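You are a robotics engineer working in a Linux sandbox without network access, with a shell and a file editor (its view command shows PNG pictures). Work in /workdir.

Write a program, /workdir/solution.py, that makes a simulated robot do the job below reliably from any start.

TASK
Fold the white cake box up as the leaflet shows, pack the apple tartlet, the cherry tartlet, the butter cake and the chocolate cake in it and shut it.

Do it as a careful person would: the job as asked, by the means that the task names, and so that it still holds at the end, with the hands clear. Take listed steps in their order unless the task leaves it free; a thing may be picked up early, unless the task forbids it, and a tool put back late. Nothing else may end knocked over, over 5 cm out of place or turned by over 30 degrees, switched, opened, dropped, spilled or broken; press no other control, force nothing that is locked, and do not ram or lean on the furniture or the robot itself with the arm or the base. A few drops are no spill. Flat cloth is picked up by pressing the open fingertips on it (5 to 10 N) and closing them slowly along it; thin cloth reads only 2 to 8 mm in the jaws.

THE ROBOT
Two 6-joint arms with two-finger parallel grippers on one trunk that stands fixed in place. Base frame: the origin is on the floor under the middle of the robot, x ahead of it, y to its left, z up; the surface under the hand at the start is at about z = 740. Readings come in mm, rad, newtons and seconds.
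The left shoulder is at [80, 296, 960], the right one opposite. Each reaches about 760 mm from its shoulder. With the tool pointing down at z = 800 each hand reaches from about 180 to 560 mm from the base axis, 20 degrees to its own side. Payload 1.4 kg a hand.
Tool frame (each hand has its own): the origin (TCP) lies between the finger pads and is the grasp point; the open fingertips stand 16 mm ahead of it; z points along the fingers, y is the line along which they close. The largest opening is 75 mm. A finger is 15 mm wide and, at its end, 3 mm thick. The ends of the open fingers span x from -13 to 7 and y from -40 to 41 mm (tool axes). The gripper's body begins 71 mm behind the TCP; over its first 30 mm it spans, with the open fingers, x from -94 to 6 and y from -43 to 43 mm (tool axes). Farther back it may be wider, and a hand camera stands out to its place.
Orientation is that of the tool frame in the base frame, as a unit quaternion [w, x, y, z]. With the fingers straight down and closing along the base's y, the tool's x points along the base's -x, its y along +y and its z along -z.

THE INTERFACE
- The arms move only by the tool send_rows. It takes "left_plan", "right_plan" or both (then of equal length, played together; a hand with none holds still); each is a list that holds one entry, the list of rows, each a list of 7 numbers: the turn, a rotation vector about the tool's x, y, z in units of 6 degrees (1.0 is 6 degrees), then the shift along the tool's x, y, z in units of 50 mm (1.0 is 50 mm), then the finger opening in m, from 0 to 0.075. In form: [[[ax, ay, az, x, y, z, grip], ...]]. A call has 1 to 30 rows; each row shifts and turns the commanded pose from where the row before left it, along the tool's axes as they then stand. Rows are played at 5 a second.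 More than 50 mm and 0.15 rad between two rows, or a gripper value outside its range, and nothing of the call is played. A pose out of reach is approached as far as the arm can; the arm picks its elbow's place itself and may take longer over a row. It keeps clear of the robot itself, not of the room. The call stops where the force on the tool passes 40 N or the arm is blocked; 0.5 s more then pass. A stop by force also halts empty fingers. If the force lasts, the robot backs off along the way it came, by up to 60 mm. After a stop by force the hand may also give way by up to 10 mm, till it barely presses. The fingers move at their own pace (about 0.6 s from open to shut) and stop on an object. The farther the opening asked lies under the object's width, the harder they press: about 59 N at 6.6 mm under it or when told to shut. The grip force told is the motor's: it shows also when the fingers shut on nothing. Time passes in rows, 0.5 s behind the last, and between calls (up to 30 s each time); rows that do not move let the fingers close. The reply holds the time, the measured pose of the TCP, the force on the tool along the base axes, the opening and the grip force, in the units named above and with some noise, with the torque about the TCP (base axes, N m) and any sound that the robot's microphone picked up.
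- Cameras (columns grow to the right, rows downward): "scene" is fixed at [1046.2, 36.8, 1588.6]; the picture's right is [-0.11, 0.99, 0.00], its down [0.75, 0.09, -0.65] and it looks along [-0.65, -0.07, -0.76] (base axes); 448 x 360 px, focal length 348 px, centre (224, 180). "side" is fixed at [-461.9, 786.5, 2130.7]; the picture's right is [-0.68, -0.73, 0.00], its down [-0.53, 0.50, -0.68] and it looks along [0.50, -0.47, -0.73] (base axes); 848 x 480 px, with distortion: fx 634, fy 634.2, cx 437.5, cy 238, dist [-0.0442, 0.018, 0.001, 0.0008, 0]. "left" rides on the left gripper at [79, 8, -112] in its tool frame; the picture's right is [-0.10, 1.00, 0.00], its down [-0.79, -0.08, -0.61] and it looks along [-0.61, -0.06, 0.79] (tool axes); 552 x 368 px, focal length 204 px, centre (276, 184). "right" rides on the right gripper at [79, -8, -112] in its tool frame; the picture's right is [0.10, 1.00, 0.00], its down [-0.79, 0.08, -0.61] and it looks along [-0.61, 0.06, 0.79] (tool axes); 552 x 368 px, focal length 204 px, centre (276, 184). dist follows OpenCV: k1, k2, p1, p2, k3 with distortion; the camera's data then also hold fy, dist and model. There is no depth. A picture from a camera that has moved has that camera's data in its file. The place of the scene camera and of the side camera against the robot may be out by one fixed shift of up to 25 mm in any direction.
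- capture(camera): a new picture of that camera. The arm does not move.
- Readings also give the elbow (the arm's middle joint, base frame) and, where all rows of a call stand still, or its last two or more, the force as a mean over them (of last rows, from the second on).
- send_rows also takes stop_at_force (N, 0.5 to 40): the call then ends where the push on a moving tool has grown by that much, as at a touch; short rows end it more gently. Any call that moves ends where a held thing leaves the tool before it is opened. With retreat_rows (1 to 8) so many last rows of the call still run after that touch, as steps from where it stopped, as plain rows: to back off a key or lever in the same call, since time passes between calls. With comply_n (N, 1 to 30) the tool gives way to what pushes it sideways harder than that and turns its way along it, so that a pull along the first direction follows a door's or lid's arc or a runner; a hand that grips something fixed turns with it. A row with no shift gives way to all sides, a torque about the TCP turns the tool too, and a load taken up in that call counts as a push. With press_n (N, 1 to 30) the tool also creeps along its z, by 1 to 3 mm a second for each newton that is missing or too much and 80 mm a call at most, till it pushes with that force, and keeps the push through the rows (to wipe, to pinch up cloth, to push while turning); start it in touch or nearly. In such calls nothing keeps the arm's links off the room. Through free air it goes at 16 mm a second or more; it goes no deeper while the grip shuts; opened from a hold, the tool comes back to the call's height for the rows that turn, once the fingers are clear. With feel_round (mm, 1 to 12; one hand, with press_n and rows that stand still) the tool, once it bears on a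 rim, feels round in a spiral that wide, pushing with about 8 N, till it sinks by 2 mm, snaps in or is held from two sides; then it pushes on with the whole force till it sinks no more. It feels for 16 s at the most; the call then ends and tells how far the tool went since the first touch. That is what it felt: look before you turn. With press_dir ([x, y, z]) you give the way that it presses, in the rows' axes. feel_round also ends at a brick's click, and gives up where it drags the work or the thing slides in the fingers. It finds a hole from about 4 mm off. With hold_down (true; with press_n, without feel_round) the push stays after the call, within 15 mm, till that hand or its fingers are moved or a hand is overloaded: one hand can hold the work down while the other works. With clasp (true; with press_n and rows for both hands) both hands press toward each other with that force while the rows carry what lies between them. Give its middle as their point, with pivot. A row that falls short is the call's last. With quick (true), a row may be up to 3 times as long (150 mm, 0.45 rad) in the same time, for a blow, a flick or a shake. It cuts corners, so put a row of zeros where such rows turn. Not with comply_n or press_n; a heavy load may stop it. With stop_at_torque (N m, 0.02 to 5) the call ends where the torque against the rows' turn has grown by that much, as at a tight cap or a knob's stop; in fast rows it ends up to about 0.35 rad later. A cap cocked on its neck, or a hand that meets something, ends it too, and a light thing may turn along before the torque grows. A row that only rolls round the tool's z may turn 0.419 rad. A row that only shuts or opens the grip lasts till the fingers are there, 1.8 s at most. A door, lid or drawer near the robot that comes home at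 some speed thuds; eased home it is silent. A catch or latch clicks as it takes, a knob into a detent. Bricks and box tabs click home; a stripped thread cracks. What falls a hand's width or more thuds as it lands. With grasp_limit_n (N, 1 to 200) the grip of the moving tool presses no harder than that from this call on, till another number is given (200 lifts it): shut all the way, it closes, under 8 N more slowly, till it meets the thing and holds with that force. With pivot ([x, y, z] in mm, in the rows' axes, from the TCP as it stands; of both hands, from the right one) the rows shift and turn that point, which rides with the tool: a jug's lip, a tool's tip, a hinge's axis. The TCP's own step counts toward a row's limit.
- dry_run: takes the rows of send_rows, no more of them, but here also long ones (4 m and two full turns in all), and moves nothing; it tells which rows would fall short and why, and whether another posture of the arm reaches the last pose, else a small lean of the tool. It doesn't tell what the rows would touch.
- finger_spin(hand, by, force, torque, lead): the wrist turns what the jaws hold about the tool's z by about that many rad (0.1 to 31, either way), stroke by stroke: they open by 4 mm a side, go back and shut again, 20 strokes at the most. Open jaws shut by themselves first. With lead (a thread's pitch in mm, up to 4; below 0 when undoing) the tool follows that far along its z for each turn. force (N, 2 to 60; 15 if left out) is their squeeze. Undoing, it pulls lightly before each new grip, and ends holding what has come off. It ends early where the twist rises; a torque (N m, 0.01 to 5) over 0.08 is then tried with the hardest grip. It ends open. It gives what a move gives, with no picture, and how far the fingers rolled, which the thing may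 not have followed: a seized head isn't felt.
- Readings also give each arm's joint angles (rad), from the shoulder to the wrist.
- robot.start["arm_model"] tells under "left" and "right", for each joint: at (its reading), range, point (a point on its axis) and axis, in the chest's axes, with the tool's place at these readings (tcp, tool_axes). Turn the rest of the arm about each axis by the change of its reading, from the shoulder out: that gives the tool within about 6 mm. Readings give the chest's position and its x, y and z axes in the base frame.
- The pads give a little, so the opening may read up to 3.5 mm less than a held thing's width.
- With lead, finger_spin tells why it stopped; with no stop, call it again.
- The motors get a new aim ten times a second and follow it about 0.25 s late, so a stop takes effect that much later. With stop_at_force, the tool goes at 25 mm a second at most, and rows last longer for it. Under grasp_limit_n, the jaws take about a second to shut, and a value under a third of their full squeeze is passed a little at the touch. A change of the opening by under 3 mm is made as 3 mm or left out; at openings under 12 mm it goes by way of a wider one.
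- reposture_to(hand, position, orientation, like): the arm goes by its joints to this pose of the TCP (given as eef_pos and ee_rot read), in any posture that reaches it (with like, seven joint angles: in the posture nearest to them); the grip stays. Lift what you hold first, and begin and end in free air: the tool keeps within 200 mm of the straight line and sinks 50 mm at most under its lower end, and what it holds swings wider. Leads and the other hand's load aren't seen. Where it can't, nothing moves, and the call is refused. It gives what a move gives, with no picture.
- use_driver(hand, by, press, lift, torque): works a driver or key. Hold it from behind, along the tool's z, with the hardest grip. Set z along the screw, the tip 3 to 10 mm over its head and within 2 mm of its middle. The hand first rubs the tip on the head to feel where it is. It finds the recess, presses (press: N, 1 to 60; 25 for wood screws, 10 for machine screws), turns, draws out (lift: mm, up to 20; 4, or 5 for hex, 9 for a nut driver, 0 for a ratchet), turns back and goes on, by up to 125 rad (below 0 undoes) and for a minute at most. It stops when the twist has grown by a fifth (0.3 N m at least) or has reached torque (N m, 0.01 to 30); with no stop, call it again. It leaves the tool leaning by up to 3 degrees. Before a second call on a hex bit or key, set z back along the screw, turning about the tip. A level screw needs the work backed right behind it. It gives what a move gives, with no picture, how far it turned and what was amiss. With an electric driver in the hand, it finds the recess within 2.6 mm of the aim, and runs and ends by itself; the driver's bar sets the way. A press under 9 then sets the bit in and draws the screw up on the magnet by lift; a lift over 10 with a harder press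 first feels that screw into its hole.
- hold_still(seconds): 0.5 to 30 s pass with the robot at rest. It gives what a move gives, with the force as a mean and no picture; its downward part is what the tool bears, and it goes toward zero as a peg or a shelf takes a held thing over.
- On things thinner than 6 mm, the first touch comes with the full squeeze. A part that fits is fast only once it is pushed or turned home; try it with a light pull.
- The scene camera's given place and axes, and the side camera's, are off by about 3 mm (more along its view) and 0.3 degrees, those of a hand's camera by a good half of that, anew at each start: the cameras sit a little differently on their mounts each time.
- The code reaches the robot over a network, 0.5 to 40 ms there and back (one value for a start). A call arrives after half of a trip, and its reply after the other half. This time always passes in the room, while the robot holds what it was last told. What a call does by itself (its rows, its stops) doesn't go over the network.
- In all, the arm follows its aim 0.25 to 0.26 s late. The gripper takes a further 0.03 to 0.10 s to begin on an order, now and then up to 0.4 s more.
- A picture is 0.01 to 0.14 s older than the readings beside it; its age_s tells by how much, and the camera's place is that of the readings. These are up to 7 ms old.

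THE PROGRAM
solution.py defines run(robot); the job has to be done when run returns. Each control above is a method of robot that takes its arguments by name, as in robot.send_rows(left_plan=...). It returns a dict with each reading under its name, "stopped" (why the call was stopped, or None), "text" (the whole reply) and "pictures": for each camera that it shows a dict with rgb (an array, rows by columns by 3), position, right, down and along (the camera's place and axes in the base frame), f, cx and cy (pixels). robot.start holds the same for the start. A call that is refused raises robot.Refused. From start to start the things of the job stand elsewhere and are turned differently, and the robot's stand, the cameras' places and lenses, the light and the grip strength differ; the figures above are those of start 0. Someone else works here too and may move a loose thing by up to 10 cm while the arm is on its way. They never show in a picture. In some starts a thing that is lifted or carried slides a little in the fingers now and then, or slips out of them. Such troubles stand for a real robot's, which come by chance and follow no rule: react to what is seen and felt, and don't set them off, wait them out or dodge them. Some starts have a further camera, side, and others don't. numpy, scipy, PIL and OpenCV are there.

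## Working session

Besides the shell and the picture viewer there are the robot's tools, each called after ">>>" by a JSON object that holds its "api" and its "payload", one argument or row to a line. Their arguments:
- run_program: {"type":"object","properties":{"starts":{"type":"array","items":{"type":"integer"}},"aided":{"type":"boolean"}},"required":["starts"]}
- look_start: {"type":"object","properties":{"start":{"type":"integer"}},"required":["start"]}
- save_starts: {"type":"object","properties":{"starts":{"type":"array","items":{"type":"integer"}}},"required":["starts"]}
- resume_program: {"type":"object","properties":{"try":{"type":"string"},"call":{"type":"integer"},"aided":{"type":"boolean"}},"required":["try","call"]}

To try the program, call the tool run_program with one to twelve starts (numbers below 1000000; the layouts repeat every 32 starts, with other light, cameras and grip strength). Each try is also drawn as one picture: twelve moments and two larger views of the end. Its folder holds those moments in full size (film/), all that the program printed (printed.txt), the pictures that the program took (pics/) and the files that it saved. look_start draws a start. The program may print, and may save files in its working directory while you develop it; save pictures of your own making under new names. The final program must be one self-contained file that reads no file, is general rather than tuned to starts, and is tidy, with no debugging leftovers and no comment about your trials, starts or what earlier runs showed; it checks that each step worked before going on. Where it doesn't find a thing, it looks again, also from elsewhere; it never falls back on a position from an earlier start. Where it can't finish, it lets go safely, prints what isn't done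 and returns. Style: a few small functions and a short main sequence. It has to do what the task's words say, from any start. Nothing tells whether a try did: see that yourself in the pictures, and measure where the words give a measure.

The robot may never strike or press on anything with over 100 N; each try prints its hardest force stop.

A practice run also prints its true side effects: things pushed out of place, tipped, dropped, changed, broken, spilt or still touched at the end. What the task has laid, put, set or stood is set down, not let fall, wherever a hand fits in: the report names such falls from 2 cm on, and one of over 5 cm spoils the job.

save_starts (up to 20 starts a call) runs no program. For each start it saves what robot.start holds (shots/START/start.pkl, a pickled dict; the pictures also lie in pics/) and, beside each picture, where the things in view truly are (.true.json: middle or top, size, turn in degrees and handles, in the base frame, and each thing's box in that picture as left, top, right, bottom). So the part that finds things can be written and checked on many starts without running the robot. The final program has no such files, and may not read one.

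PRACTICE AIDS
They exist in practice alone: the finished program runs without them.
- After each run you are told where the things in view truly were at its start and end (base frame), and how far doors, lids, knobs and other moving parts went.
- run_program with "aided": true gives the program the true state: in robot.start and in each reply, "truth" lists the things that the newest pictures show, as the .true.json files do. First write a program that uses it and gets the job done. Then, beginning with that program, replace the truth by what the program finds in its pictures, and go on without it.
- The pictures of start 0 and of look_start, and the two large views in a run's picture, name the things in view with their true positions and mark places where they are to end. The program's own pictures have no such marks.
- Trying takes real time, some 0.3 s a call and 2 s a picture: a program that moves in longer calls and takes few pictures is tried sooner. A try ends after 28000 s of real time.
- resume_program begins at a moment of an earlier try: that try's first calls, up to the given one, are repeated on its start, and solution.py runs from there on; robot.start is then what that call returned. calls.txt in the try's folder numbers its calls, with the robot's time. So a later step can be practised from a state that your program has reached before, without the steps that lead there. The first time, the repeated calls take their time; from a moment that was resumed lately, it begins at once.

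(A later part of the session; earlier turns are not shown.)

View /workdir/view/scenes.png

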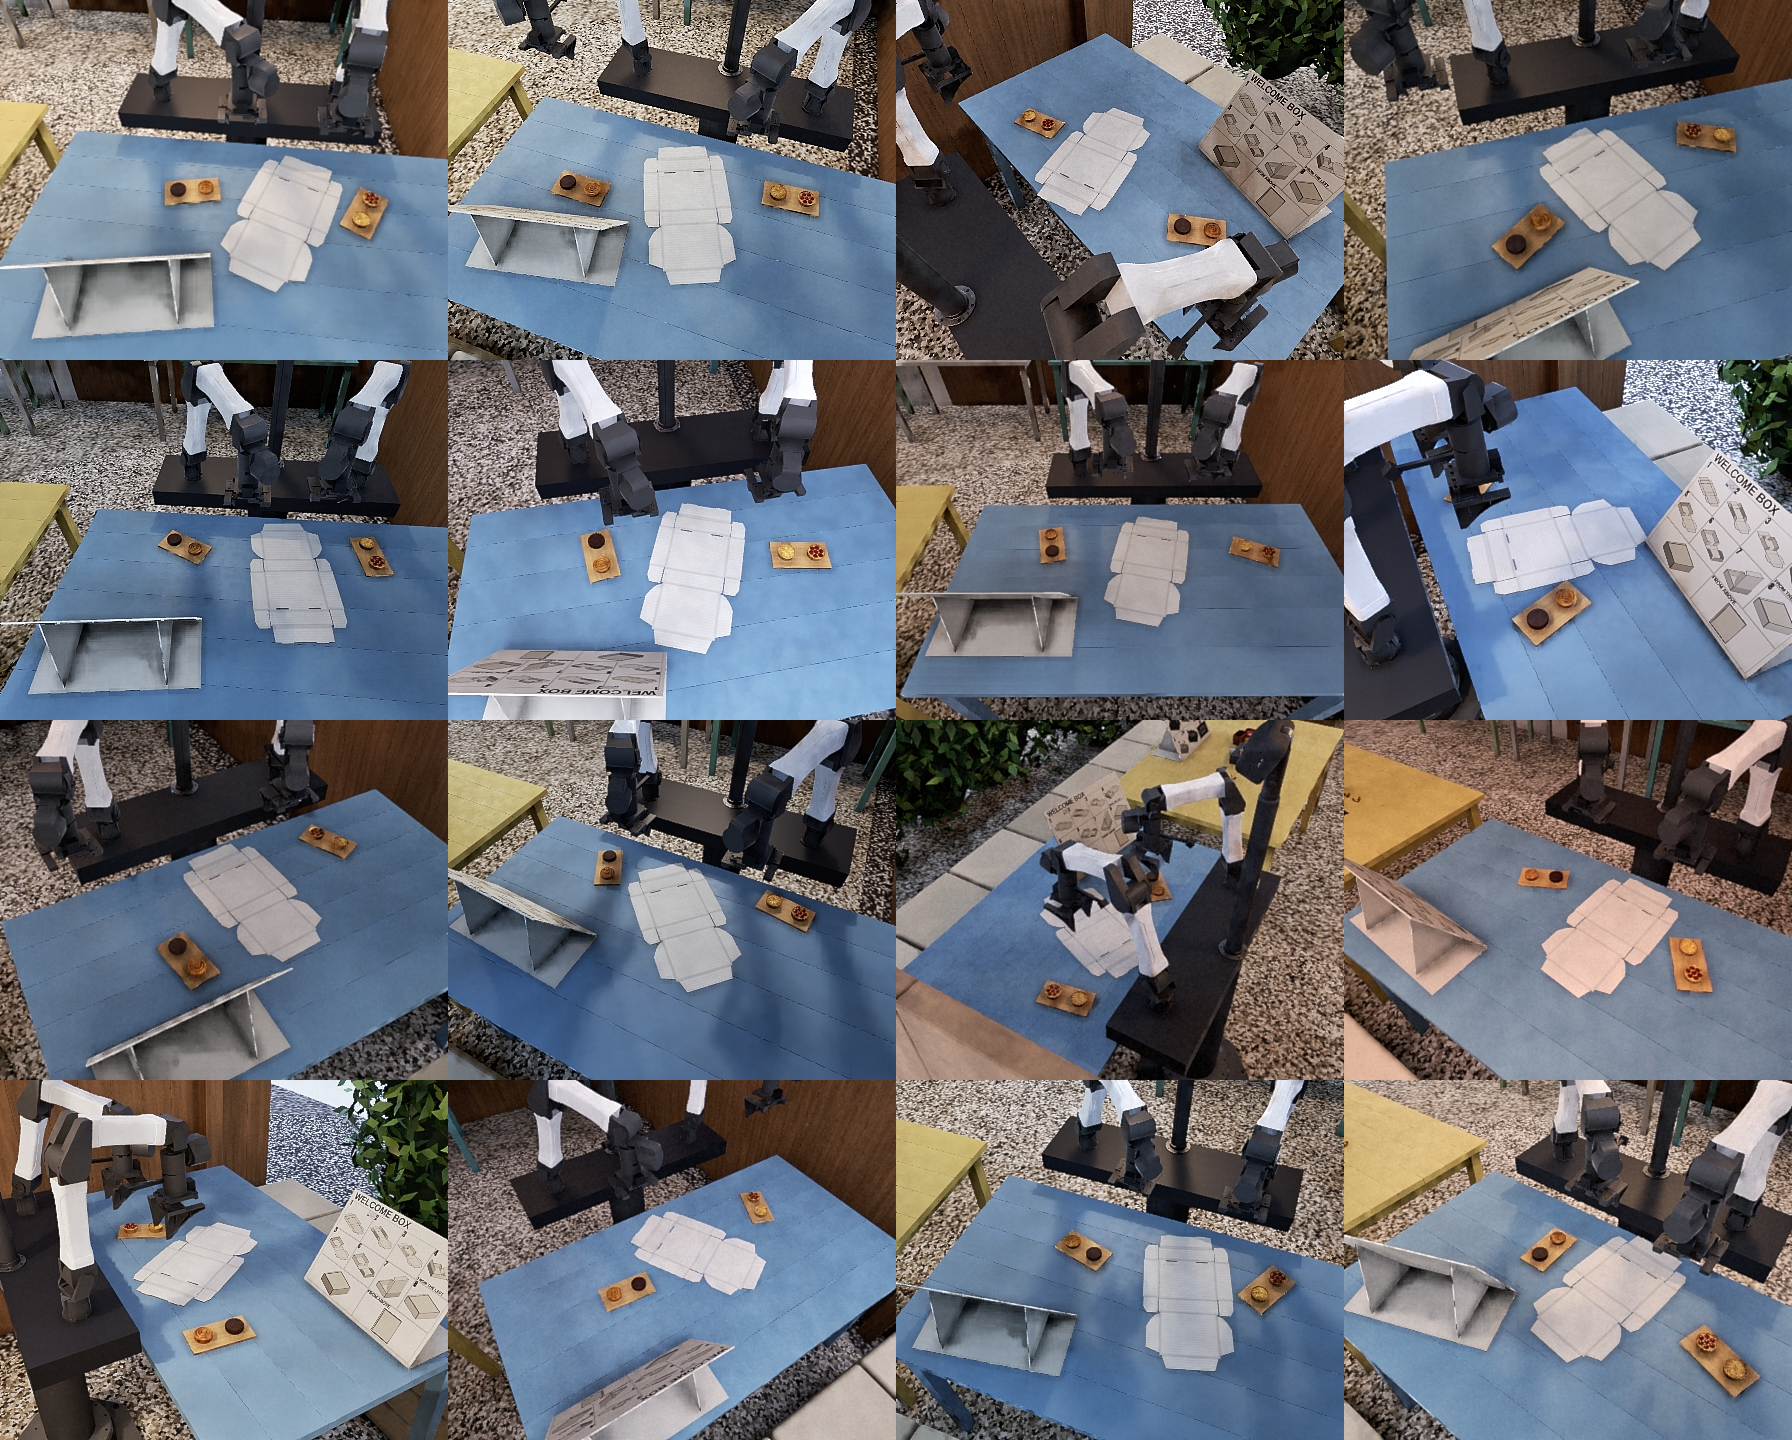

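View /workdir/view/leaf.png

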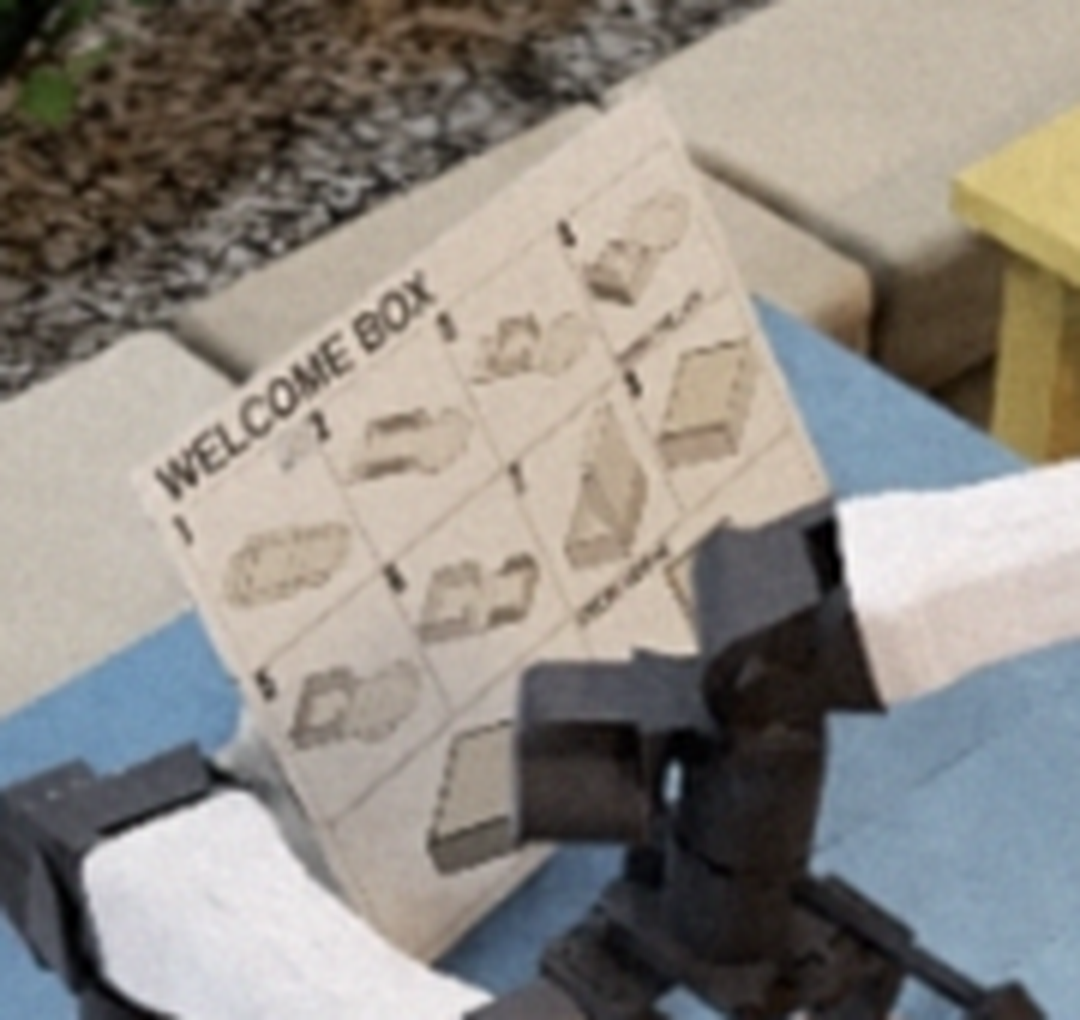

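View /workdir/view/left0.png

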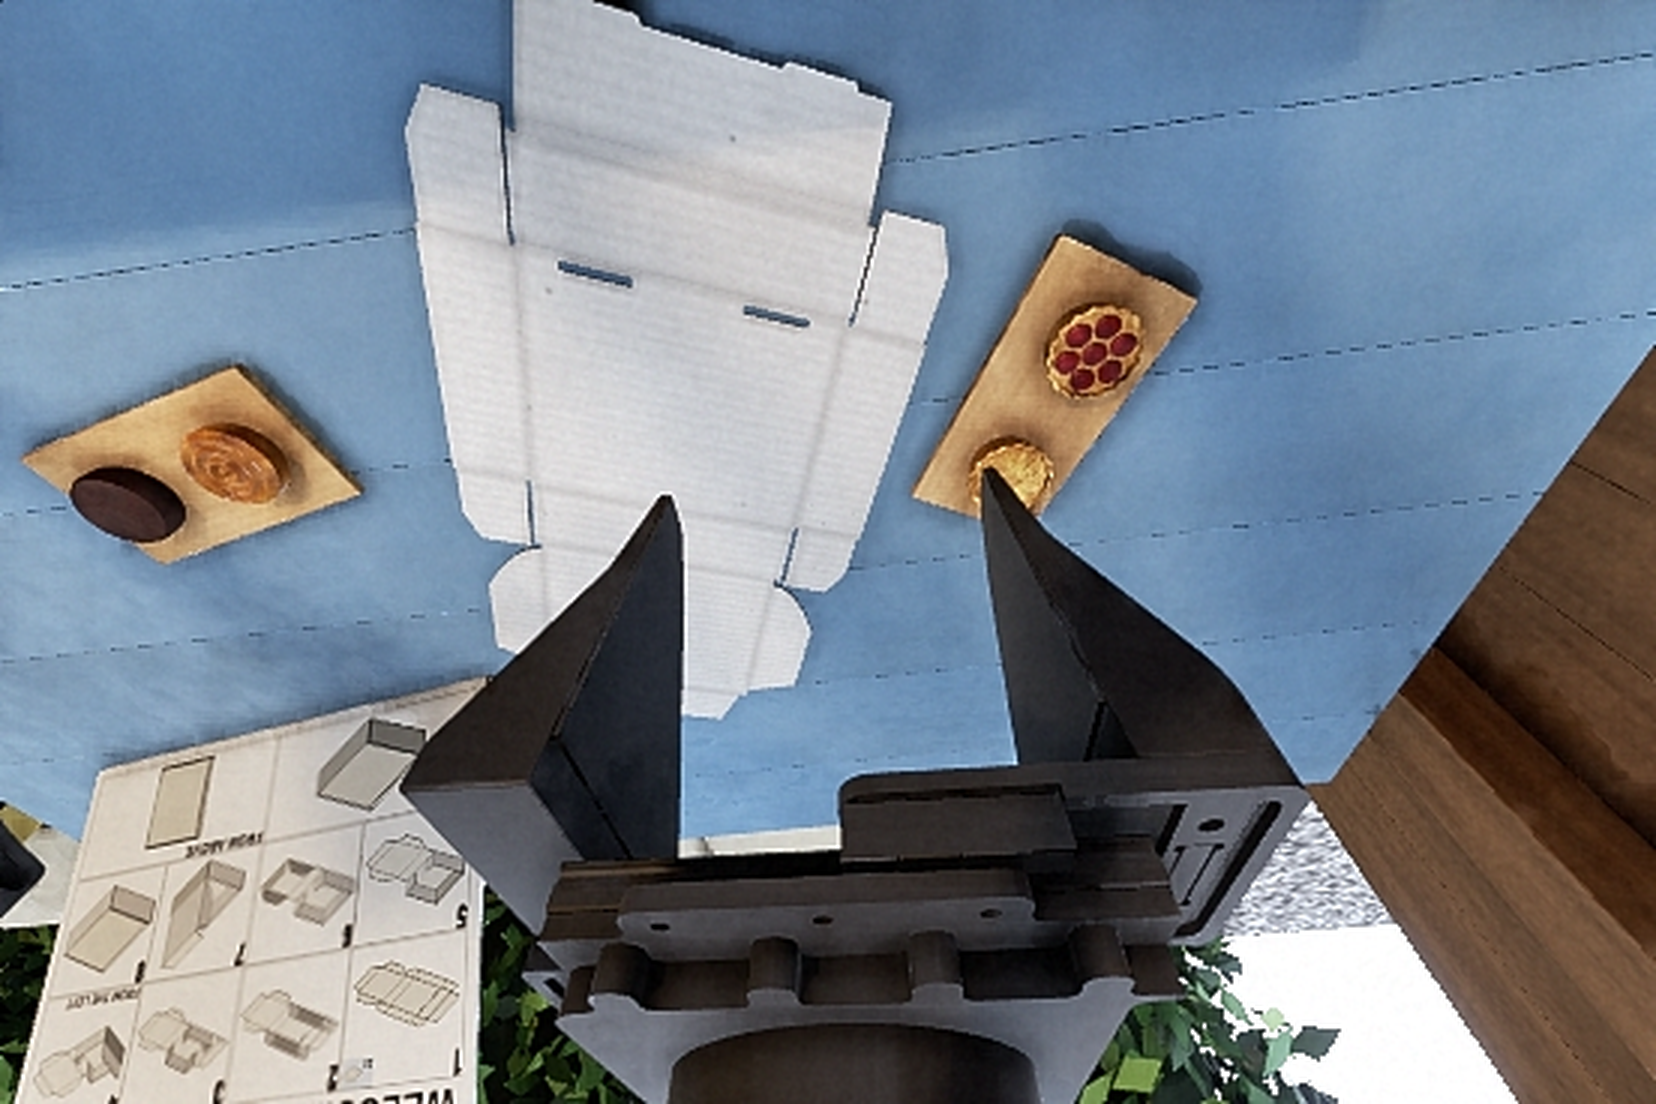

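```bash
cd /workdir; cat > tools/summ.py <<'E'
import json,glob,pickle,numpy as np
names=set()
for s in range(32):
    th={}
    for f in glob.glob(f'shots/{s}/pics/*.true.json'):
        for t in json.load(open(f))['things']: th[t['name']]=t
    names|=set(th)
    d=pickle.load(open(f'shots/{s}/start.pkl','rb'))
    b=th['white cake box']
    i=th.get('white cake box inside',{})
    g=lambda n:(th[n]['centre'][:2],th[n]['yaw']) if n in th else None
    c=lambda n:[int(x) for x in th[n]['centre'][:2]] if n in th else None
    print(s,len(d['pictures']),'box',b['centre'],b['size'][:2],b['yaw'],'in',i.get('size'), 'cb',g('cake board'),'tb',g('tartlet board'), [c(n) for n in ['apple tartlet','cherry tartlet','butter cake','chocolate cake']], d['chest position'][2],d['chest axes'][0])
print(sorted(names))
E
python3 tools/summ.py
python3 -c "
from PIL import Image
ims=[Image.open(f'shots/{s}/pics/000_scene.png') for s in range(16,32)]
W=Image.new('RGB',(448*4,360*4))
for i,m in enumerate(ims): W.paste(m,((i%4)*448,(i//4)*360))
W.save('view/scenes.png')
"
```

```text
0 4 box [377.0, 157.0, 741.0] [173.0, 148.0] -110.0 in [146.0, 111.0] cb ([380.0, -149.0], -168.0) tb ([403.0, 375.0], 62.0) [[441, 354], [365, 395], [371, -107], [389, -191]] 960.0 [1.0, 0.0, 0.0]
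1 4 box [429.0, -17.0, 741.0] [173.0, 148.0] -68.0 in [146.0, 111.0] cb None tb ([357.0, 302.0], 4.0) [[360, 259], [354, 345], [531, -291], [531, -377]] 959.9 [1.0, 0.0, 0.0]
2 4 box [473.0, 197.0, 741.0] [173.0, 148.0] -70.0 in [146.0, 111.0] cb ([563.0, -205.0], 40.0) tb ([467.0, 478.0], -161.0) [[453, 519], [481, 438], [591, -238], [536, -172]] 960.1 [1.0, 0.0, 0.0]
3 4 box [408.0, -87.0, 741.0] [173.0, 148.0] -67.0 in [146.0, 111.0] cb None tb ([352.0, 255.0], 154.0) [[370, 294], [333, 216], [507, -286], [554, -359]] 959.9 [1.0, 0.0, 0.0]
4 4 box [468.0, 69.0, 741.0] [173.0, 148.0] 95.0 in [146.0, 111.0] cb ([318.0, -299.0], 154.0) tb None [[266, 327], [351, 339], [337, -260], [299, -338]] 959.9 [1.0, 0.0, 0.0]
5 4 box [402.0, 20.0, 741.0] [173.0, 148.0] -111.0 in [146.0, 111.0] cb ([365.0, -271.0], 98.0) tb ([467.0, 314.0], -11.0) [[459, 272], [475, 356], [408, -265], [323, -277]] 959.9 [1.0, 0.0, 0.0]
6 4 box [405.0, -21.0, 741.0] [173.0, 148.0] -102.0 in [146.0, 111.0] cb None tb None [[394, 322], [429, 401], [332, -402], [416, -385]] 960.1 [1.0, 0.0, 0.0]
7 4 box [457.0, -94.0, 741.0] [173.0, 148.0] -99.0 in [146.0, 111.0] cb ([410.0, -300.0], 106.0) tb ([376.0, 210.0], -53.0) [[342, 184], [410, 236], [451, -289], [368, -312]] 960.0 [1.0, 0.0, 0.0]
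8 4 box [335.0, -4.0, 741.0] [173.0, 148.0] -86.0 in [146.0, 111.0] cb None tb ([301.0, 349.0], 116.0) [[340, 368], [262, 331], [554, -258], [469, -272]] 959.9 [1.0, 0.0, 0.0]
9 4 box [408.0, -30.0, 741.0] [173.0, 148.0] -46.0 in [146.0, 111.0] cb ([362.0, -314.0], 118.0) tb ([283.0, 298.0], -10.0) [[275, 255], [290, 340], [400, -293], [324, -334]] 959.9 [1.0, 0.0, 0.0]
10 4 box [391.0, 61.0, 741.0] [173.0, 148.0] -112.0 in [146.0, 111.0] cb None tb ([359.0, 348.0], -79.0) [[317, 340], [401, 357], [327, -239], [385, -303]] 960.1 [1.0, 0.0, 0.0]
11 4 box [449.0, 70.0, 741.0] [173.0, 148.0] -97.0 in [146.0, 111.0] cb ([437.0, -242.0], 26.0) tb ([498.0, 300.0], -61.0) [[460, 279], [536, 320], [456, -280], [418, -203]] 960.0 [1.0, 0.0, 0.0]
12 4 box [447.0, -102.0, 741.0] [173.0, 148.0] -57.0 in [146.0, 111.0] cb ([375.0, -416.0], -96.0) tb ([403.0, 185.0], 64.0) [[442, 166], [365, 204], [332, -412], [418, -421]] 959.9 [1.0, 0.0, 0.0]
13 4 box [464.0, 5.0, 741.0] [173.0, 148.0] -60.0 in [146.0, 111.0] cb ([536.0, -260.0], -5.0) tb ([461.0, 367.0], 68.0) [[501, 350], [421, 383], [532, -303], [540, -217]] 959.9 [1.0, 0.0, 0.0]
14 4 box [416.0, 178.0, 741.0] [173.0, 148.0] -73.0 in [146.0, 111.0] cb ([426.0, -164.0], -15.0) tb ([366.0, 414.0], 62.0) [[404, 394], [328, 434], [415, -206], [437, -123]] 959.9 [1.0, 0.0, 0.0]
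15 4 box [325.0, 109.0, 741.0] [173.0, 148.0] -98.0 in [146.0, 111.0] cb ([355.0, -137.0], -91.0) tb ([409.0, 419.0], 160.0) [[424, 459], [394, 379], [312, -136], [398, -138]] 959.9 [1.0, 0.0, 0.0]
16 4 box [411.0, -59.0, 741.0] [173.0, 148.0] -57.0 in [146.0, 111.0] cb None tb ([350.0, 287.0], -151.0) [[329, 325], [371, 250], [403, -383], [317, -388]] 960.1 [1.0, 0.0, 0.0]
17 4 box [395.0, 28.0, 741.0] [173.0, 148.0] -55.0 in [146.0, 111.0] cb ([405.0, -295.0], 42.0) tb ([289.0, 308.0], 40.0) [[317, 274], [262, 341], [434, -327], [377, -262]] 960.2 [1.0, 0.0, 0.0]
18 4 box [338.0, 122.0, 741.0] [173.0, 148.0] -99.0 in [146.0, 111.0] cb ([362.0, -191.0], 165.0) tb ([327.0, 394.0], -167.0) [[317, 435], [337, 352], [373, -150], [351, -233]] 960.0 [1.0, 0.0, 0.0]
19 4 box [383.0, -23.0, 741.0] [173.0, 148.0] -105.0 in [146.0, 111.0] cb ([361.0, -321.0], 14.0) tb None [[405, 346], [461, 281], [371, -363], [350, -279]] 960.0 [1.0, 0.0, 0.0]
20 4 box [403.0, 38.0, 741.0] [173.0, 148.0] -104.0 in [146.0, 111.0] cb None tb ([359.0, 334.0], 1.0) [[360, 291], [359, 377], [294, -331], [380, -324]] 959.9 [1.0, 0.0, 0.0]
21 4 box [520.0, 147.0, 741.0] [173.0, 148.0] 79.0 in [146.0, 111.0] cb ([453.0, -298.0], -20.0) tb None [[630, 418], [547, 439], [438, -338], [468, -258]] 960.0 [1.0, 0.0, 0.0]
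22 4 box [386.0, 13.0, 741.0] [173.0, 148.0] 69.0 in [146.0, 111.0] cb ([326.0, -302.0], -149.0) tb None [[351, 392], [339, 307], [303, -265], [348, -339]] 960.0 [1.0, 0.0, 0.0]
23 4 box [490.0, 160.0, 741.0] [173.0, 148.0] -43.0 in [146.0, 111.0] cb ([476.0, -275.0], 122.0) tb ([459.0, 438.0], -39.0) [[432, 404], [486, 471], [512, -252], [439, -298]] 960.1 [1.0, 0.0, 0.0]
24 4 box [408.0, 129.0, 741.0] [173.0, 148.0] -92.0 in [146.0, 111.0] cb None tb ([409.0, 354.0], 114.0) [[448, 372], [369, 337], [425, -272], [349, -232]] 960.2 [1.0, 0.0, 0.0]
25 4 box [401.0, 128.0, 741.0] [173.0, 148.0] -123.0 in [146.0, 111.0] cb ([457.0, -189.0], 72.0) tb None [[551, 314], [535, 399], [498, -202], [416, -175]] 960.2 [1.0, 0.0, 0.0]
26 4 box [358.0, 48.0, 741.0] [173.0, 148.0] 161.0 in [146.0, 111.0] cb None tb ([368.0, 401.0], -156.0) [[350, 440], [386, 361], [530, -313], [446, -332]] 960.0 [1.0, 0.0, 0.0]
27 4 box [346.0, -85.0, 741.0] [173.0, 148.0] -90.0 in [146.0, 111.0] cb ([327.0, -308.0], -99.0) tb ([318.0, 194.0], 99.0) [[360, 201], [275, 187], [285, -301], [370, -314]] 959.9 [1.0, 0.0, 0.0]
28 4 box [449.0, 65.0, 741.0] [173.0, 148.0] -108.0 in [146.0, 111.0] cb None tb ([539.0, 430.0], -86.0) [[496, 427], [581, 434], [556, -252], [552, -338]] 960.1 [1.0, 0.0, 0.0]
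29 4 box [465.0, -44.0, 741.0] [173.0, 148.0] -114.0 in [146.0, 111.0] cb ([370.0, -390.0], -69.0) tb ([360.0, 190.0], 83.0) [[402, 185], [317, 195], [330, -405], [410, -374]] 960.0 [1.0, 0.0, 0.0]
30 4 box [414.0, 112.0, 741.0] [173.0, 148.0] -81.0 in [146.0, 111.0] cb ([448.0, -140.0], -28.0) tb ([412.0, 398.0], 135.0) [[442, 429], [382, 368], [428, -178], [468, -102]] 959.9 [1.0, 0.0, 0.0]
31 4 box [359.0, 65.0, 741.0] [173.0, 148.0] -88.0 in [146.0, 111.0] cb ([387.0, -228.0], -77.0) tb None [[528, 269], [446, 297], [345, -238], [429, -218]] 960.1 [1.0, 0.0, 0.0]
['apple tartlet', 'butter cake', 'cake board', 'cherry tartlet', 'chocolate cake', 'tartlet board', 'white cake box', 'white cake box back wall', 'white cake box front wall', 'white cake box inner wall', 'white cake box inside', 'white cake box left back ear', 'white cake box left front ear', 'white cake box left lid wing', 'white cake box left side', 'white cake box lid', 'white cake box lid flap', 'white cake box right back ear', 'white cake box right front ear', 'white cake box right lid wing', 'white cake box right side', 'white cake box wall top']
```

View /workdir/view/scenes.png

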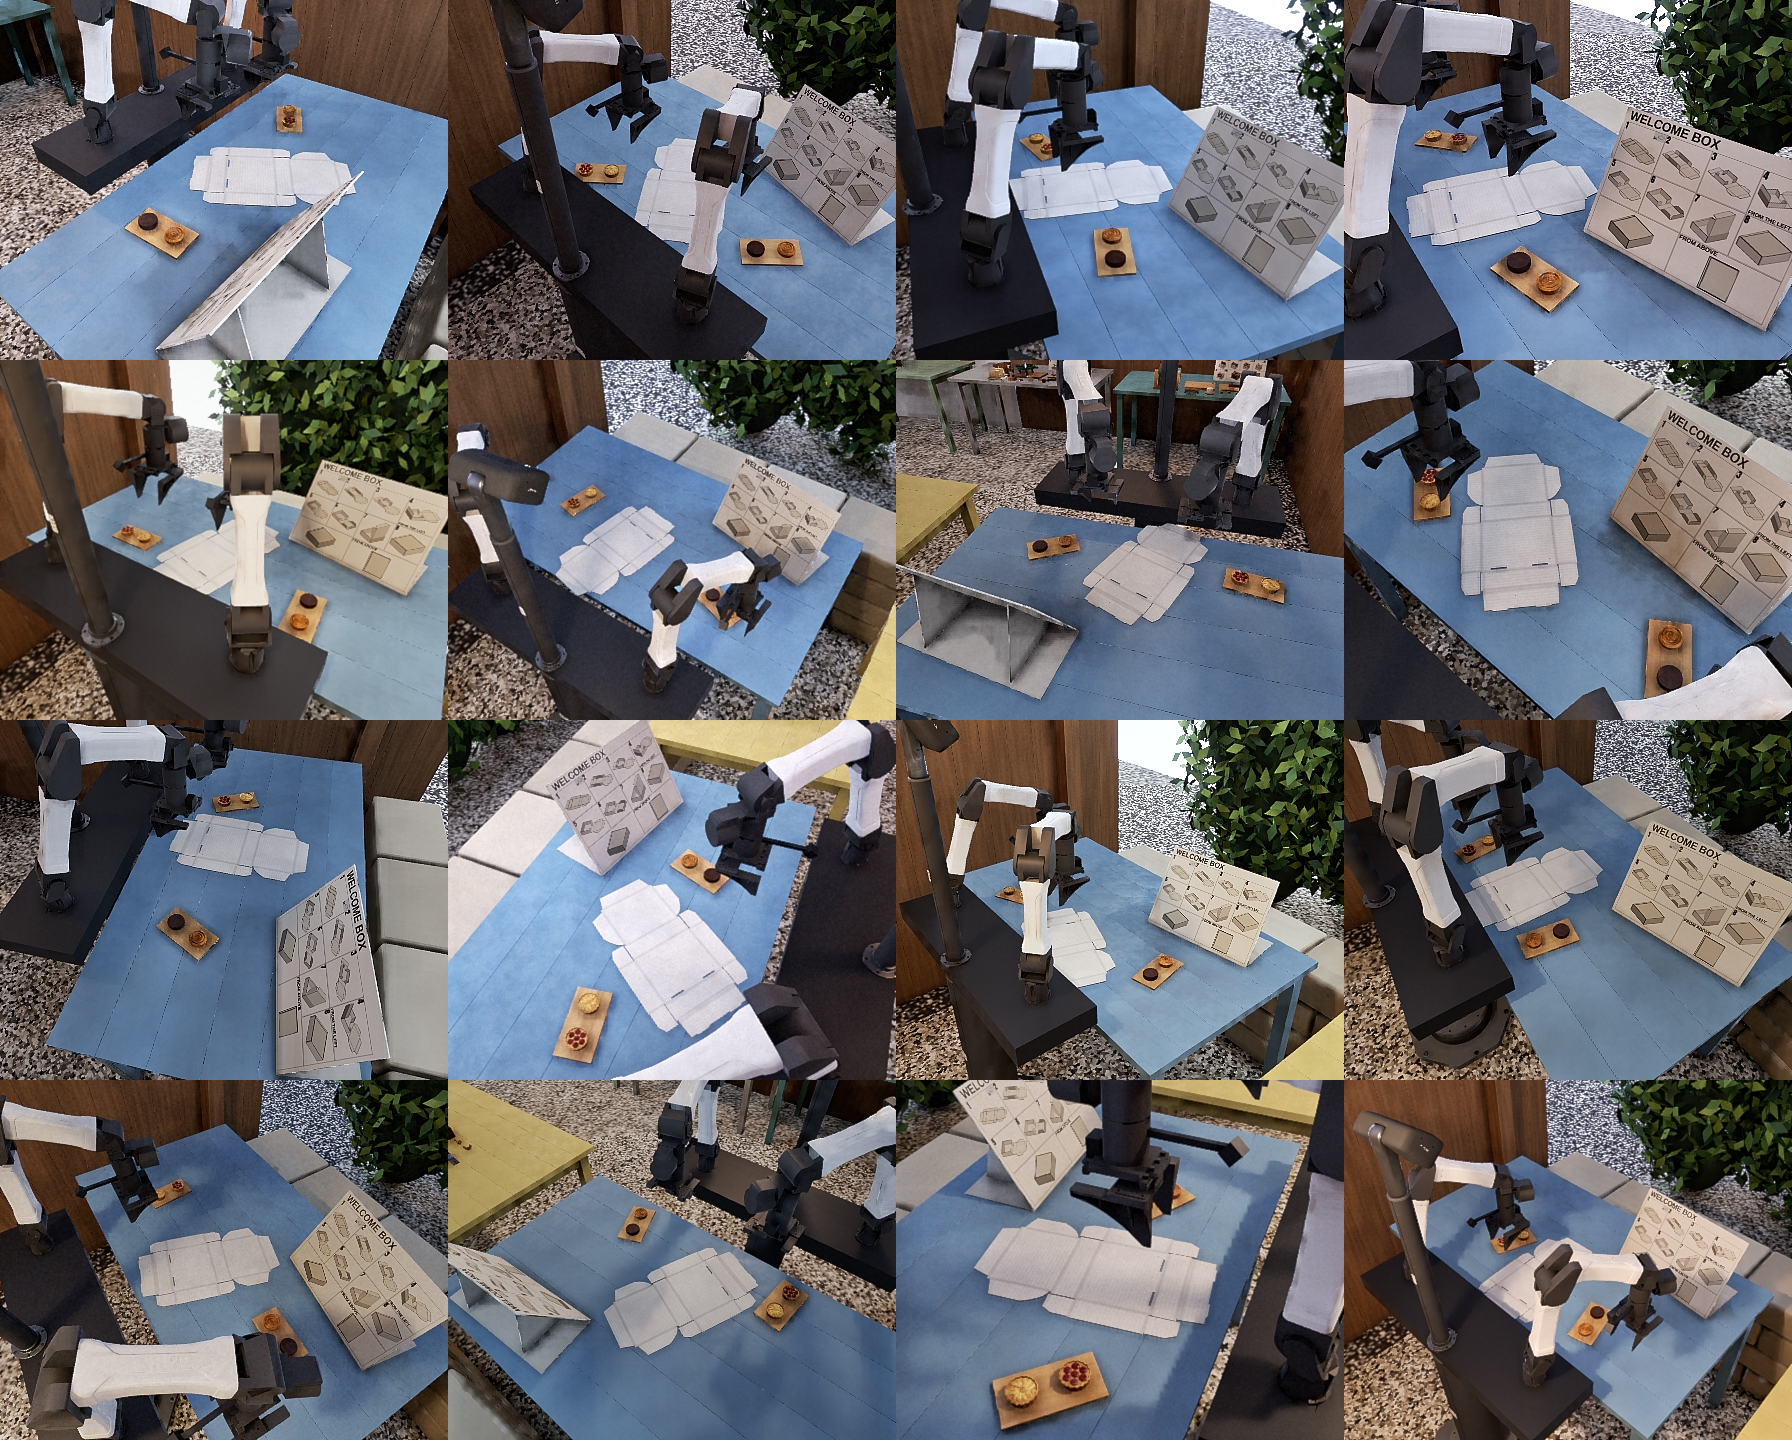

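```bash
cd /workdir; cat > tools/geom.py <<'E'
import json,glob,pickle,numpy as np,collections
acc=collections.defaultdict(lambda:collections.defaultdict(list))
for s in range(32):
    th={}
    for f in glob.glob(f'shots/{s}/pics/*.true.json'):
        for t in json.load(open(f))['things']: th[t['name']]=t
    b=th['white cake box']
    a=np.radians(b['yaw'])
    ax=[t for n,t in th.items() if n.endswith('front wall')]
    ex=np.array([np.cos(a),np.sin(a),0]);ey=np.array([-np.sin(a),np.cos(a),0]);R=np.array([ex,ey,[0,0,1]])
    c=np.array(b['centre']);c[2]=740
    for n,t in th.items():
        if not n.startswith('white cake box '):continue
        for k in('centre','pivot','top'):
            if k in t: acc[n][k].append(R@(np.array(t[k])-c))
        if 'handles' in t: acc[n]['h'].append(R@(np.array(t['handles'][0])-c))
        if 'axis' in t: acc[n]['axis'].append(R@np.array(t['axis']))
        if 'shut_open' in t: acc[n]['so'].append(t['shut_open']+[t['now']])
np.set_printoptions(precision=1,suppress=True)
for n,d in sorted(acc.items()):
    print(n[15:],len(d.get('centre',[])),{k:(np.mean(v,0),np.std(v,0).max().round(1)) for k,v in d.items()})
E
python3 tools/geom.py | sed 's/array//g; s/np.float64//g'
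cat > solution.py <<'E'
import numpy as np
def run(robot):
    print([m for m in dir(robot) if not m.startswith('_')])
    print(robot.start.keys())
    r=robot.capture(camera='left')
    print(r['text'], r.keys(), list(r['pictures']))
    r=robot.send_rows(left_plan=[[[0,0,0,0,0,0.5,0.0]]*2])
    print(r['text'], r.keys(), list(r['pictures']))
    r=robot.dry_run(left_plan=[[[0,0,0,0,0,0.5,0.0],[0,0,0,20,0,0.5,0.0]]])
    print(r['text'], r.keys())
    print(robot.start.get('truth'))
    print(r.get('truth'))
E
```

```text
back wall 18 {'centre': (([ 0.1, 97.8,  1. ]), (0.6)), 'pivot': (([ 0.1, 73.9,  1. ]), (0.6)), 'axis': (([ 1., -0.,  0.]), (0.0)), 'so': (([90.,  0.,  0.]), (0.0))}
front wall 28 {'centre': (([ -0.1, -97.7,   1. ]), (0.5)), 'pivot': (([ -0.2, -74.2,   1. ]), (0.6)), 'axis': (([-1.,  0.,  0.]), (0.0)), 'so': (([90.,  0.,  0.]), (0.0))}
inner wall 25 {'centre': (([  -0.2, -151.1,    1. ]), (0.9)), 'pivot': (([  -0.2, -128. ,    1. ]), (0.8)), 'h': (([  -0.2, -166.2,    1. ]), (0.9)), 'axis': (([-1.,  0.,  0.]), (0.0)), 'so': (([90.,  0.,  0.]), (0.0))}
inside 0 {'top': (([-0.1,  1.6,  3. ]), (0.4))}
left back ear 21 {'centre': (([-109.8,   97.3,    1. ]), (0.7)), 'pivot': (([-110.7,   70.9,    1. ]), (0.6)), 'h': (([-100.3,  117.2,    1. ]), (0.7)), 'axis': (([ 1., -0.,  0.]), (0.0)), 'so': (([90.,  0.,  0.]), (0.0))}
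left front ear 28 {'centre': (([-110.2,  -99.7,    1. ]), (0.7)), 'pivot': (([-110.9,  -70.5,    1. ]), (0.7)), 'h': (([-100.7, -122.5,    1. ]), (0.7)), 'axis': (([-1.,  0.,  0.]), (0.0)), 'so': (([90.,  0.,  0.]), (0.0))}
left lid wing 7 {'centre': (([-99.2, 193.4,   1. ]), (1.1)), 'pivot': (([-81.5, 190.3,   1. ]), (1.0)), 'h': (([-112.4,  204.3,    1. ]), (1.1)), 'axis': (([0., 1., 0.]), (0.0)), 'so': (([90.,  0.,  0.]), (0.0))}
left side 29 {'centre': (([-110.3,    0.2,    1. ]), (0.6)), 'pivot': (([-86.5,   0.2,   1. ]), (0.5)), 'axis': (([0., 1., 0.]), (0.0)), 'so': (([90.,  0.,  0.]), (0.0))}
lid 5 {'centre': (([  0.2, 190.1,   1. ]), (0.7)), 'pivot': (([  0.1, 120.6,   1. ]), (0.5)), 'axis': (([ 1., -0.,  0.]), (0.0)), 'so': (([90.,  0.,  0.]), (0.0))}
lid flap 2 {'centre': (([  0.1, 278.2,   1. ]), (0.8)), 'pivot': (([  0.1, 258.9,   1. ]), (0.5)), 'h': (([ -0.1, 289.8,   1. ]), (0.7)), 'axis': (([ 1., -0.,  0.]), (0.0)), 'so': (([90.,  0.,  0.]), (0.0))}
right back ear 15 {'centre': (([110.3,  96.7,   1. ]), (0.5)), 'pivot': (([110.8,  70.3,   1. ]), (0.6)), 'h': (([106.1, 116.8,   1. ]), (0.6)), 'axis': (([ 1., -0.,  0.]), (0.0)), 'so': (([90.,  0.,  0.]), (0.0))}
right front ear 26 {'centre': (([ 109.8, -100. ,    1. ]), (0.6)), 'pivot': (([110.5, -70.9,   1. ]), (0.7)), 'h': (([ 105.5, -122.9,    1. ]), (0.7)), 'axis': (([-1.,  0.,  0.]), (0.0)), 'so': (([90.,  0.,  0.]), (0.0))}
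right lid wing 6 {'centre': (([ 99.9, 192.9,   1. ]), (0.8)), 'pivot': (([ 82.3, 190.3,   1. ]), (1.0)), 'h': (([113.2, 203.8,   1. ]), (1.1)), 'axis': (([-0., -1.,  0.]), (0.0)), 'so': (([90.,  0.,  0.]), (0.0))}
right side 25 {'centre': (([110.1,  -0.2,   1. ]), (0.7)), 'pivot': (([86.5, -0.1,  1. ]), (0.6)), 'axis': (([-0., -1.,  0.]), (0.0)), 'so': (([90.,  0.,  0.]), (0.0))}
wall top 28 {'centre': (([  -0.2, -124.6,    1. ]), (0.8)), 'pivot': (([  -0.3, -121. ,    1. ]), (0.7)), 'axis': (([-1.,  0.,  0.]), (0.0)), 'so': (([90.,  0.,  0.]), (0.0))}
```

>>> {"api": "run_program", "payload": {
  "starts": [0],
  "aided": true
}}

```text
start 0: the program ran to its end; ended at 1 s after 3 calls; force stops 0; side effects: none; picture: runs/003_start0/film.png
truly, at the start (base frame, mm): white cake box middle [377.0, 157.0, 741.0], turned -110.0 degrees; apple tartlet middle [441.0, 354.0, 757.0], turned 62.0 degrees; white cake box inside top [379.0, 157.0, 743.0], turned -110.0 degrees; cherry tartlet middle [365.0, 395.0, 757.0], turned 102.0 degrees; butter cake middle [371.0, -107.0, 757.0], turned -88.0 degrees; chocolate cake middle [389.0, -191.0, 757.0], turned -48.0 degrees; white cake box right side middle [339.0, 54.0, 741.0], turned to 0.0 degrees (shut 90.0, open 0.0); white cake box right front ear middle [245.0, 89.0, 741.0], turned to -0.0 degrees (shut 90.0, open 0.0); white cake box left front ear middle [322.0, 295.0, 741.0], turned to -0.0 degrees (shut 90.0, open 0.0); white cake box front wall middle [286.0, 191.0, 741.0], turned to -0.0 degrees (shut 90.0, open 0.0); white cake box wall top middle [260.0, 201.0, 741.0], turned to -0.0 degrees (shut 90.0, open 0.0); white cake box inner wall middle [236.0, 210.0, 741.0], turned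 to 0.0 degrees (shut 90.0, open 0.0); white cake box left side middle [416.0, 261.0, 741.0], turned to 0.0 degrees (shut 90.0, open 0.0); white cake box right back ear middle [430.0, 20.0, 741.0], turned to 0.0 degrees (shut 90.0, open 0.0); cake board middle [380.0, -149.0, 744.0], turned -168.0 degrees; tartlet board middle [403.0, 375.0, 744.0], turned 62.0 degrees
truly, at the end (base frame, mm): white cake box middle [377.0, 157.0, 741.0], turned -110.0 degrees; apple tartlet middle [441.0, 354.0, 757.0], turned 62.0 degrees; white cake box inside top [379.0, 157.0, 743.0], turned -110.0 degrees; cherry tartlet middle [365.0, 395.0, 757.0], turned 102.0 degrees; butter cake middle [371.0, -107.0, 757.0], turned -88.0 degrees; chocolate cake middle [389.0, -191.0, 757.0], turned -48.0 degrees; white cake box left front ear middle [322.0, 295.0, 741.0], turned to -0.0 degrees (shut 90.0, open 0.0); white cake box front wall middle [286.0, 191.0, 741.0], turned to -0.0 degrees (shut 90.0, open 0.0); white cake box wall top middle [260.0, 201.0, 741.0], turned to -0.0 degrees (shut 90.0, open 0.0); white cake box inner wall middle [236.0, 210.0, 741.0], turned to 0.0 degrees (shut 90.0, open 0.0); white cake box left side middle [416.0, 261.0, 741.0], turned to 0.0 degrees (shut 90.0, open 0.0); white cake box right side middle [339.0, 54.0, 741.0], turned to 0.0 degrees (shut 90.0, open 0.0); white cake box right front ear middle [245.0, 89.0, 741.0], turned to -0.0 degrees (shut 90.0, open 0.0); tartlet board middle [403.0, 375.0, 744.0], turned 62.0 degrees; white cake box right back ear middle [430.0, 20.0, 741.0], turned to 0.0 degrees (shut 90.0, open 0.0); white cake box left back ear middle [507.0, 226.0, 741.0], turned to 0.0 degrees (shut 90.0, open 0.0)
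truly, parts that move: white cake box right side turns from 90 (shut) to 0 (open) degrees: 0 at the start, 0 to 0 on the way, 0 at the end; white cake box right front ear turns from 90 (shut) to 0 (open) degrees: -0 at the start, -0 to -0 on the way, -0 at the end; white cake box left front ear turns from 90 (shut) to 0 (open) degrees: -0 at the start, -0 to -0 on the way, -0 at the end; white cake box front wall turns from 90 (shut) to 0 (open) degrees: -0 at the start, -0 to -0 on the way, -0 at the end; white cake box wall top turns from 90 (shut) to 0 (open) degrees: -0 at the start, -0 to -0 on the way, -0 at the end; white cake box inner wall turns from 90 (shut) to 0 (open) degrees: 0 at the start, 0 to 0 on the way, 0 at the end; white cake box left side turns from 90 (shut) to 0 (open) degrees: 0 at the start, 0 to 0 on the way, 0 at the end; white cake box right back ear turns from 90 (shut) to 0 (open) degrees: 0 at the start, 0 to 0 on the way, 0 at the end
743.0], 'size': [146.0, 111.0], 'yaw': -110.0}, {'name': 'cherry tartlet', 'centre': [365.0, 395.0, 757.0], 'size': [52.0, 52.0, 18.0], 'yaw': 102.0, 'tilt': 0, 'foot_top_z': [748.0, 766.0]}, {'name': 'butter cake', 'centre': [371.0, -107.0, 757.0], 'size': [50.0, 50.0, 19.0], 'yaw': -88.0, 'tilt': 0, 'foot_top_z': [748.0, 767.0]}, {'name': 'chocolate cake', 'centre': [389.0, -191.0, 757.0], 'size': [50.0, 50.0, 19.0], 'yaw': -48.0, 'tilt': 0, 'foot_top_z': [748.0, 767.0]}, {'name': 'white cake box left front ear', 'centre': [322.0, 295.0, 741.0], 'handles': [[297.0, 294.0, 741.0]], 'moves': 'turns', 'axis': [0.35, 0.94, 0.0], 'pivot': [350.0, 286.0, 741.0], 'now': -0.0, 'shut_open': [90.0, 0.0]}, {'name': 'white cake box front wall', 'centre': [286.0, 191.0, 741.0], 'moves': 'turns', 'axis': [0.35, 0.94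, 0.0], 'pivot': [308.0, 183.0, 741.0], 'now': -0.0, 'shut_open': [90.0, 0.0]}, {'name': 'white cake box wall top', 'centre': [260.0, 201.0, 741.0], 'moves': 'turns', 'axis': [0.35, 0.94, 0.0], 'pivot': [264.0, 200.0, 741.0], 'now': -0.0, 'shut_open': [90.0, 0.0]}, {'name': 'white cake box inner wall', 'centre': [236.0, 210.0, 741.0], 'handles': [[221.0, 215.0, 741.0]], 'moves': 'turns', 'axis': [0.35, 0.94, 0.0], 'pivot': [257.0, 202.0, 741.0], 'now': 0.0, 'shut_open': [90.0, 0.0]}, {'name': 'white cake box left side', 'centre': [416.0, 261.0, 741.0], 'moves': 'turns', 'axis': [0.94, -0.35, 0.0], 'pivot': [407.0, 238.0, 741.0], 'now': 0.0, 'shut_open': [90.0, 0.0]}, {'name': 'white cake box right side', 'centre': [339.0, 54.0, 741.0], 'moves': 'turns', 'axis': [-0.94, 0.35, 0.0], 'pivot': [347.0, 76.0, 741.0], 'now': 0.0, 'shut_open': [90.0, 0.0]}, {'name': 'white cake box right front ear', 'centre': [245.0, 89.0, 741.0], 'handles': [[225.0, 101.0, 741.0]], 'moves': 'turns', 'axis': [0.35, 0.94, 0.0], 'pivot': [272.0, 78.0, 741.0], 'now': -0.0, 'shut_open': [90.0, 0.0]}, {'name': 'tartlet board', 'centre': [403.0, 375.0, 744.0], 'size': [90.0, 170.0, 8.0], 'yaw': 62.0, 'tilt': 0, 'foot_top_z': [740.0, 748.0]}, {'name': 'white cake box right back ear', 'centre': [430.0, 20.0, 741.0], 'handles': [[450.0, 17.0, 741.0]], 'moves': 'turns', 'axis': [-0.35, -0.94, 0.0], 'pivot': [405.0, 29.0, 741.0], 'now': 0.0, 'shut_open': [90.0, 0.0]}, {'name': 'white cake box left back ear', 'centre': [507.0, 226.0, 741.0], 'handles': [[522.0, 210.0, 741.0]], 'moves': 'turns', 'axis': [-0.35, -0.94, 0.0], 'pivot': [482.0, 236.0, 741.0], 'now': 0.0, 'shut_open': [90.0, 0.0]}]
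```

```bash
cd /workdir; ls -R runs | head -40; cut -c1-700 runs/003_start0/printed.txt; cat runs/003_start0/calls.txt
```

```text
runs:
003_start0

runs/003_start0:
calls.txt
film
film.png
pics
printed.txt
solution.py

runs/003_start0/film:
00_0s.png
01_0s.png
02_0s.png
03_0s.png
04_0s.png
05_0s.png
06_1s.png
07_1s.png
08_1s.png
09_1s.png
10_1s.png
11_1s.png

runs/003_start0/pics:
000_left.json
000_left.png
000_right.json
000_right.png
000_scene.json
000_scene.png
000_side.json
000_side.png
001_left.json
001_left.png
['Refused', 'start']
dict_keys(['stopped', 'text', 't', 'left_eef_pos', 'left_ee_rot', 'left_force', 'left_torque', 'left_width', 'left_grip_force', 'left_joint angles', 'left_elbow', 'right_eef_pos', 'right_ee_rot', 'right_force', 'right_torque', 'right_width', 'right_grip_force', 'right_joint angles', 'right_elbow', 'chest position', 'chest axes', 'truth', 'pictures', 'arm_model'])
taken dict_keys(['stopped', 'text', 'taken', 'truth', 'pictures']) ['left']
t: 1.5
left_eef_pos: [308.5, 248.0, 930.1]
left_ee_rot: [0.005, -0.001, 1.0, -0.002]
left_force: [-0.2, -0.1, 1.1]
left_torque: [0.0, 0.01, 0.0]
left_width: 0.0
left_grip_force: 45.0
left_joint angles: [0.175, 0.105, 0.0, 1.913, 1.114, 1.569, 0.176]
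left_elbow: [106.9, 292.0, 1223.0]
right_eef_pos: [270.1, -23.3, 952.5]
right_ee_rot: [-0.003, -0.001, 1.0, -0.001]
right_force: [-0.3, 0.4, -0.4]
right_torque: [0.02, 0.0, 0.01]
right_width: 74.9
right_grip_force: 0.0
right_joint angles: [0.826, 0.41, 0.0, 1.438, 1.299, 1.566, 0.824]
right_elbow: [144.9, -207.9, 1202.0]
left joints allow a turn about the tool's z of: [2.269, -1.92]
chest position: [0.1, 0.2, 960.0]
chest axes: [[1.0, 0.0, 0.0], [0.0, 1.0, 0.0], [0.0, 0.0, 1.0]] dict_keys(['stopped', 'text', 't', 'left_eef_pos', 'left_ee_rot', 'left_force', 'left_torque', 'left_width', 'left_grip_force', 'left_joint angles', 'left_elbow', 'right_eef_pos', 'right_ee_rot', 'right_force', 'right_torque', 'right_width', 'right_grip_force', 'right_joint angles', 'right_elbow', "left joints allow a turn about the tool's z of", 'chest position', 'chest axes', 'truth', 'pictures']) []
left hand would fall short: row 2 (row 2: the arm would meet the robot's body; short by 887.0 mm and 0.0 rad; no clear posture reaches the last pose from here) dict_keys(['stopped', 'text', 'left hand would fall short', 'truth', 'pictures'])
[{'name': 'white cake box', 'centre': [377.0, 157.0, 741.0], 'size': [173.0, 148.0, 3.0], 'yaw': -110.0, 'tilt': 0, 'foot_top_z': [740.0, 743.0]}, {'name': 'apple tartlet', 'centre': [441.0, 354.0, 757.0], 'size': [52.0, 52.0, 18.0], 'yaw': 62.0, 'tilt': 0, 'foot_top_z': [748.0, 766.0]}, {'name': 'white cake box inside', 'top': [379.0, 157.0, 743.0], 'size': [146.0, 111.0], 'yaw': -110.0}, {'name': 'cherry tartlet', 'centre': [365.0, 395.0, 757.0], 'size': [52.0, 52.0, 18.0], 'yaw': 102.0, 'tilt': 0, 'foot_top_z': [748.0, 766.0]}, {'name': 'butter cake', 'centre': [371.0, -107.0, 757.0], 'size': [50.0, 50.0, 19.0], 'yaw': -88.0, 'tilt': 0, 'foot_top_z': [748.0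, 767.0]}, {'name': 'chocolate c
[{'name': 'white cake box', 'centre': [377.0, 157.0, 741.0], 'size': [173.0, 148.0, 3.0], 'yaw': -110.0, 'tilt': 0, 'foot_top_z': [740.0, 743.0]}, {'name': 'apple tartlet', 'centre': [441.0, 354.0, 757.0], 'size': [52.0, 52.0, 18.0], 'yaw': 62.0, 'tilt': 0, 'foot_top_z': [748.0, 766.0]}, {'name': 'white cake box inside', 'top': [379.0, 157.0, 743.0], 'size': [146.0, 111.0], 'yaw': -110.0}, {'name': 'cherry tartlet', 'centre': [365.0, 395.0, 757.0], 'size': [52.0, 52.0, 18.0], 'yaw': 102.0, 'tilt': 0, 'foot_top_z': [748.0, 766.0]}, {'name': 'butter cake', 'centre': [371.0, -107.0, 757.0], 'size': [50.0, 50.0, 19.0], 'yaw': -88.0, 'tilt': 0, 'foot_top_z': [748.0, 767.0]}, {'name': 'chocolate c
1 0.1 s capture
2 1.5 s send_rows
3 1.5 s dry_run
```

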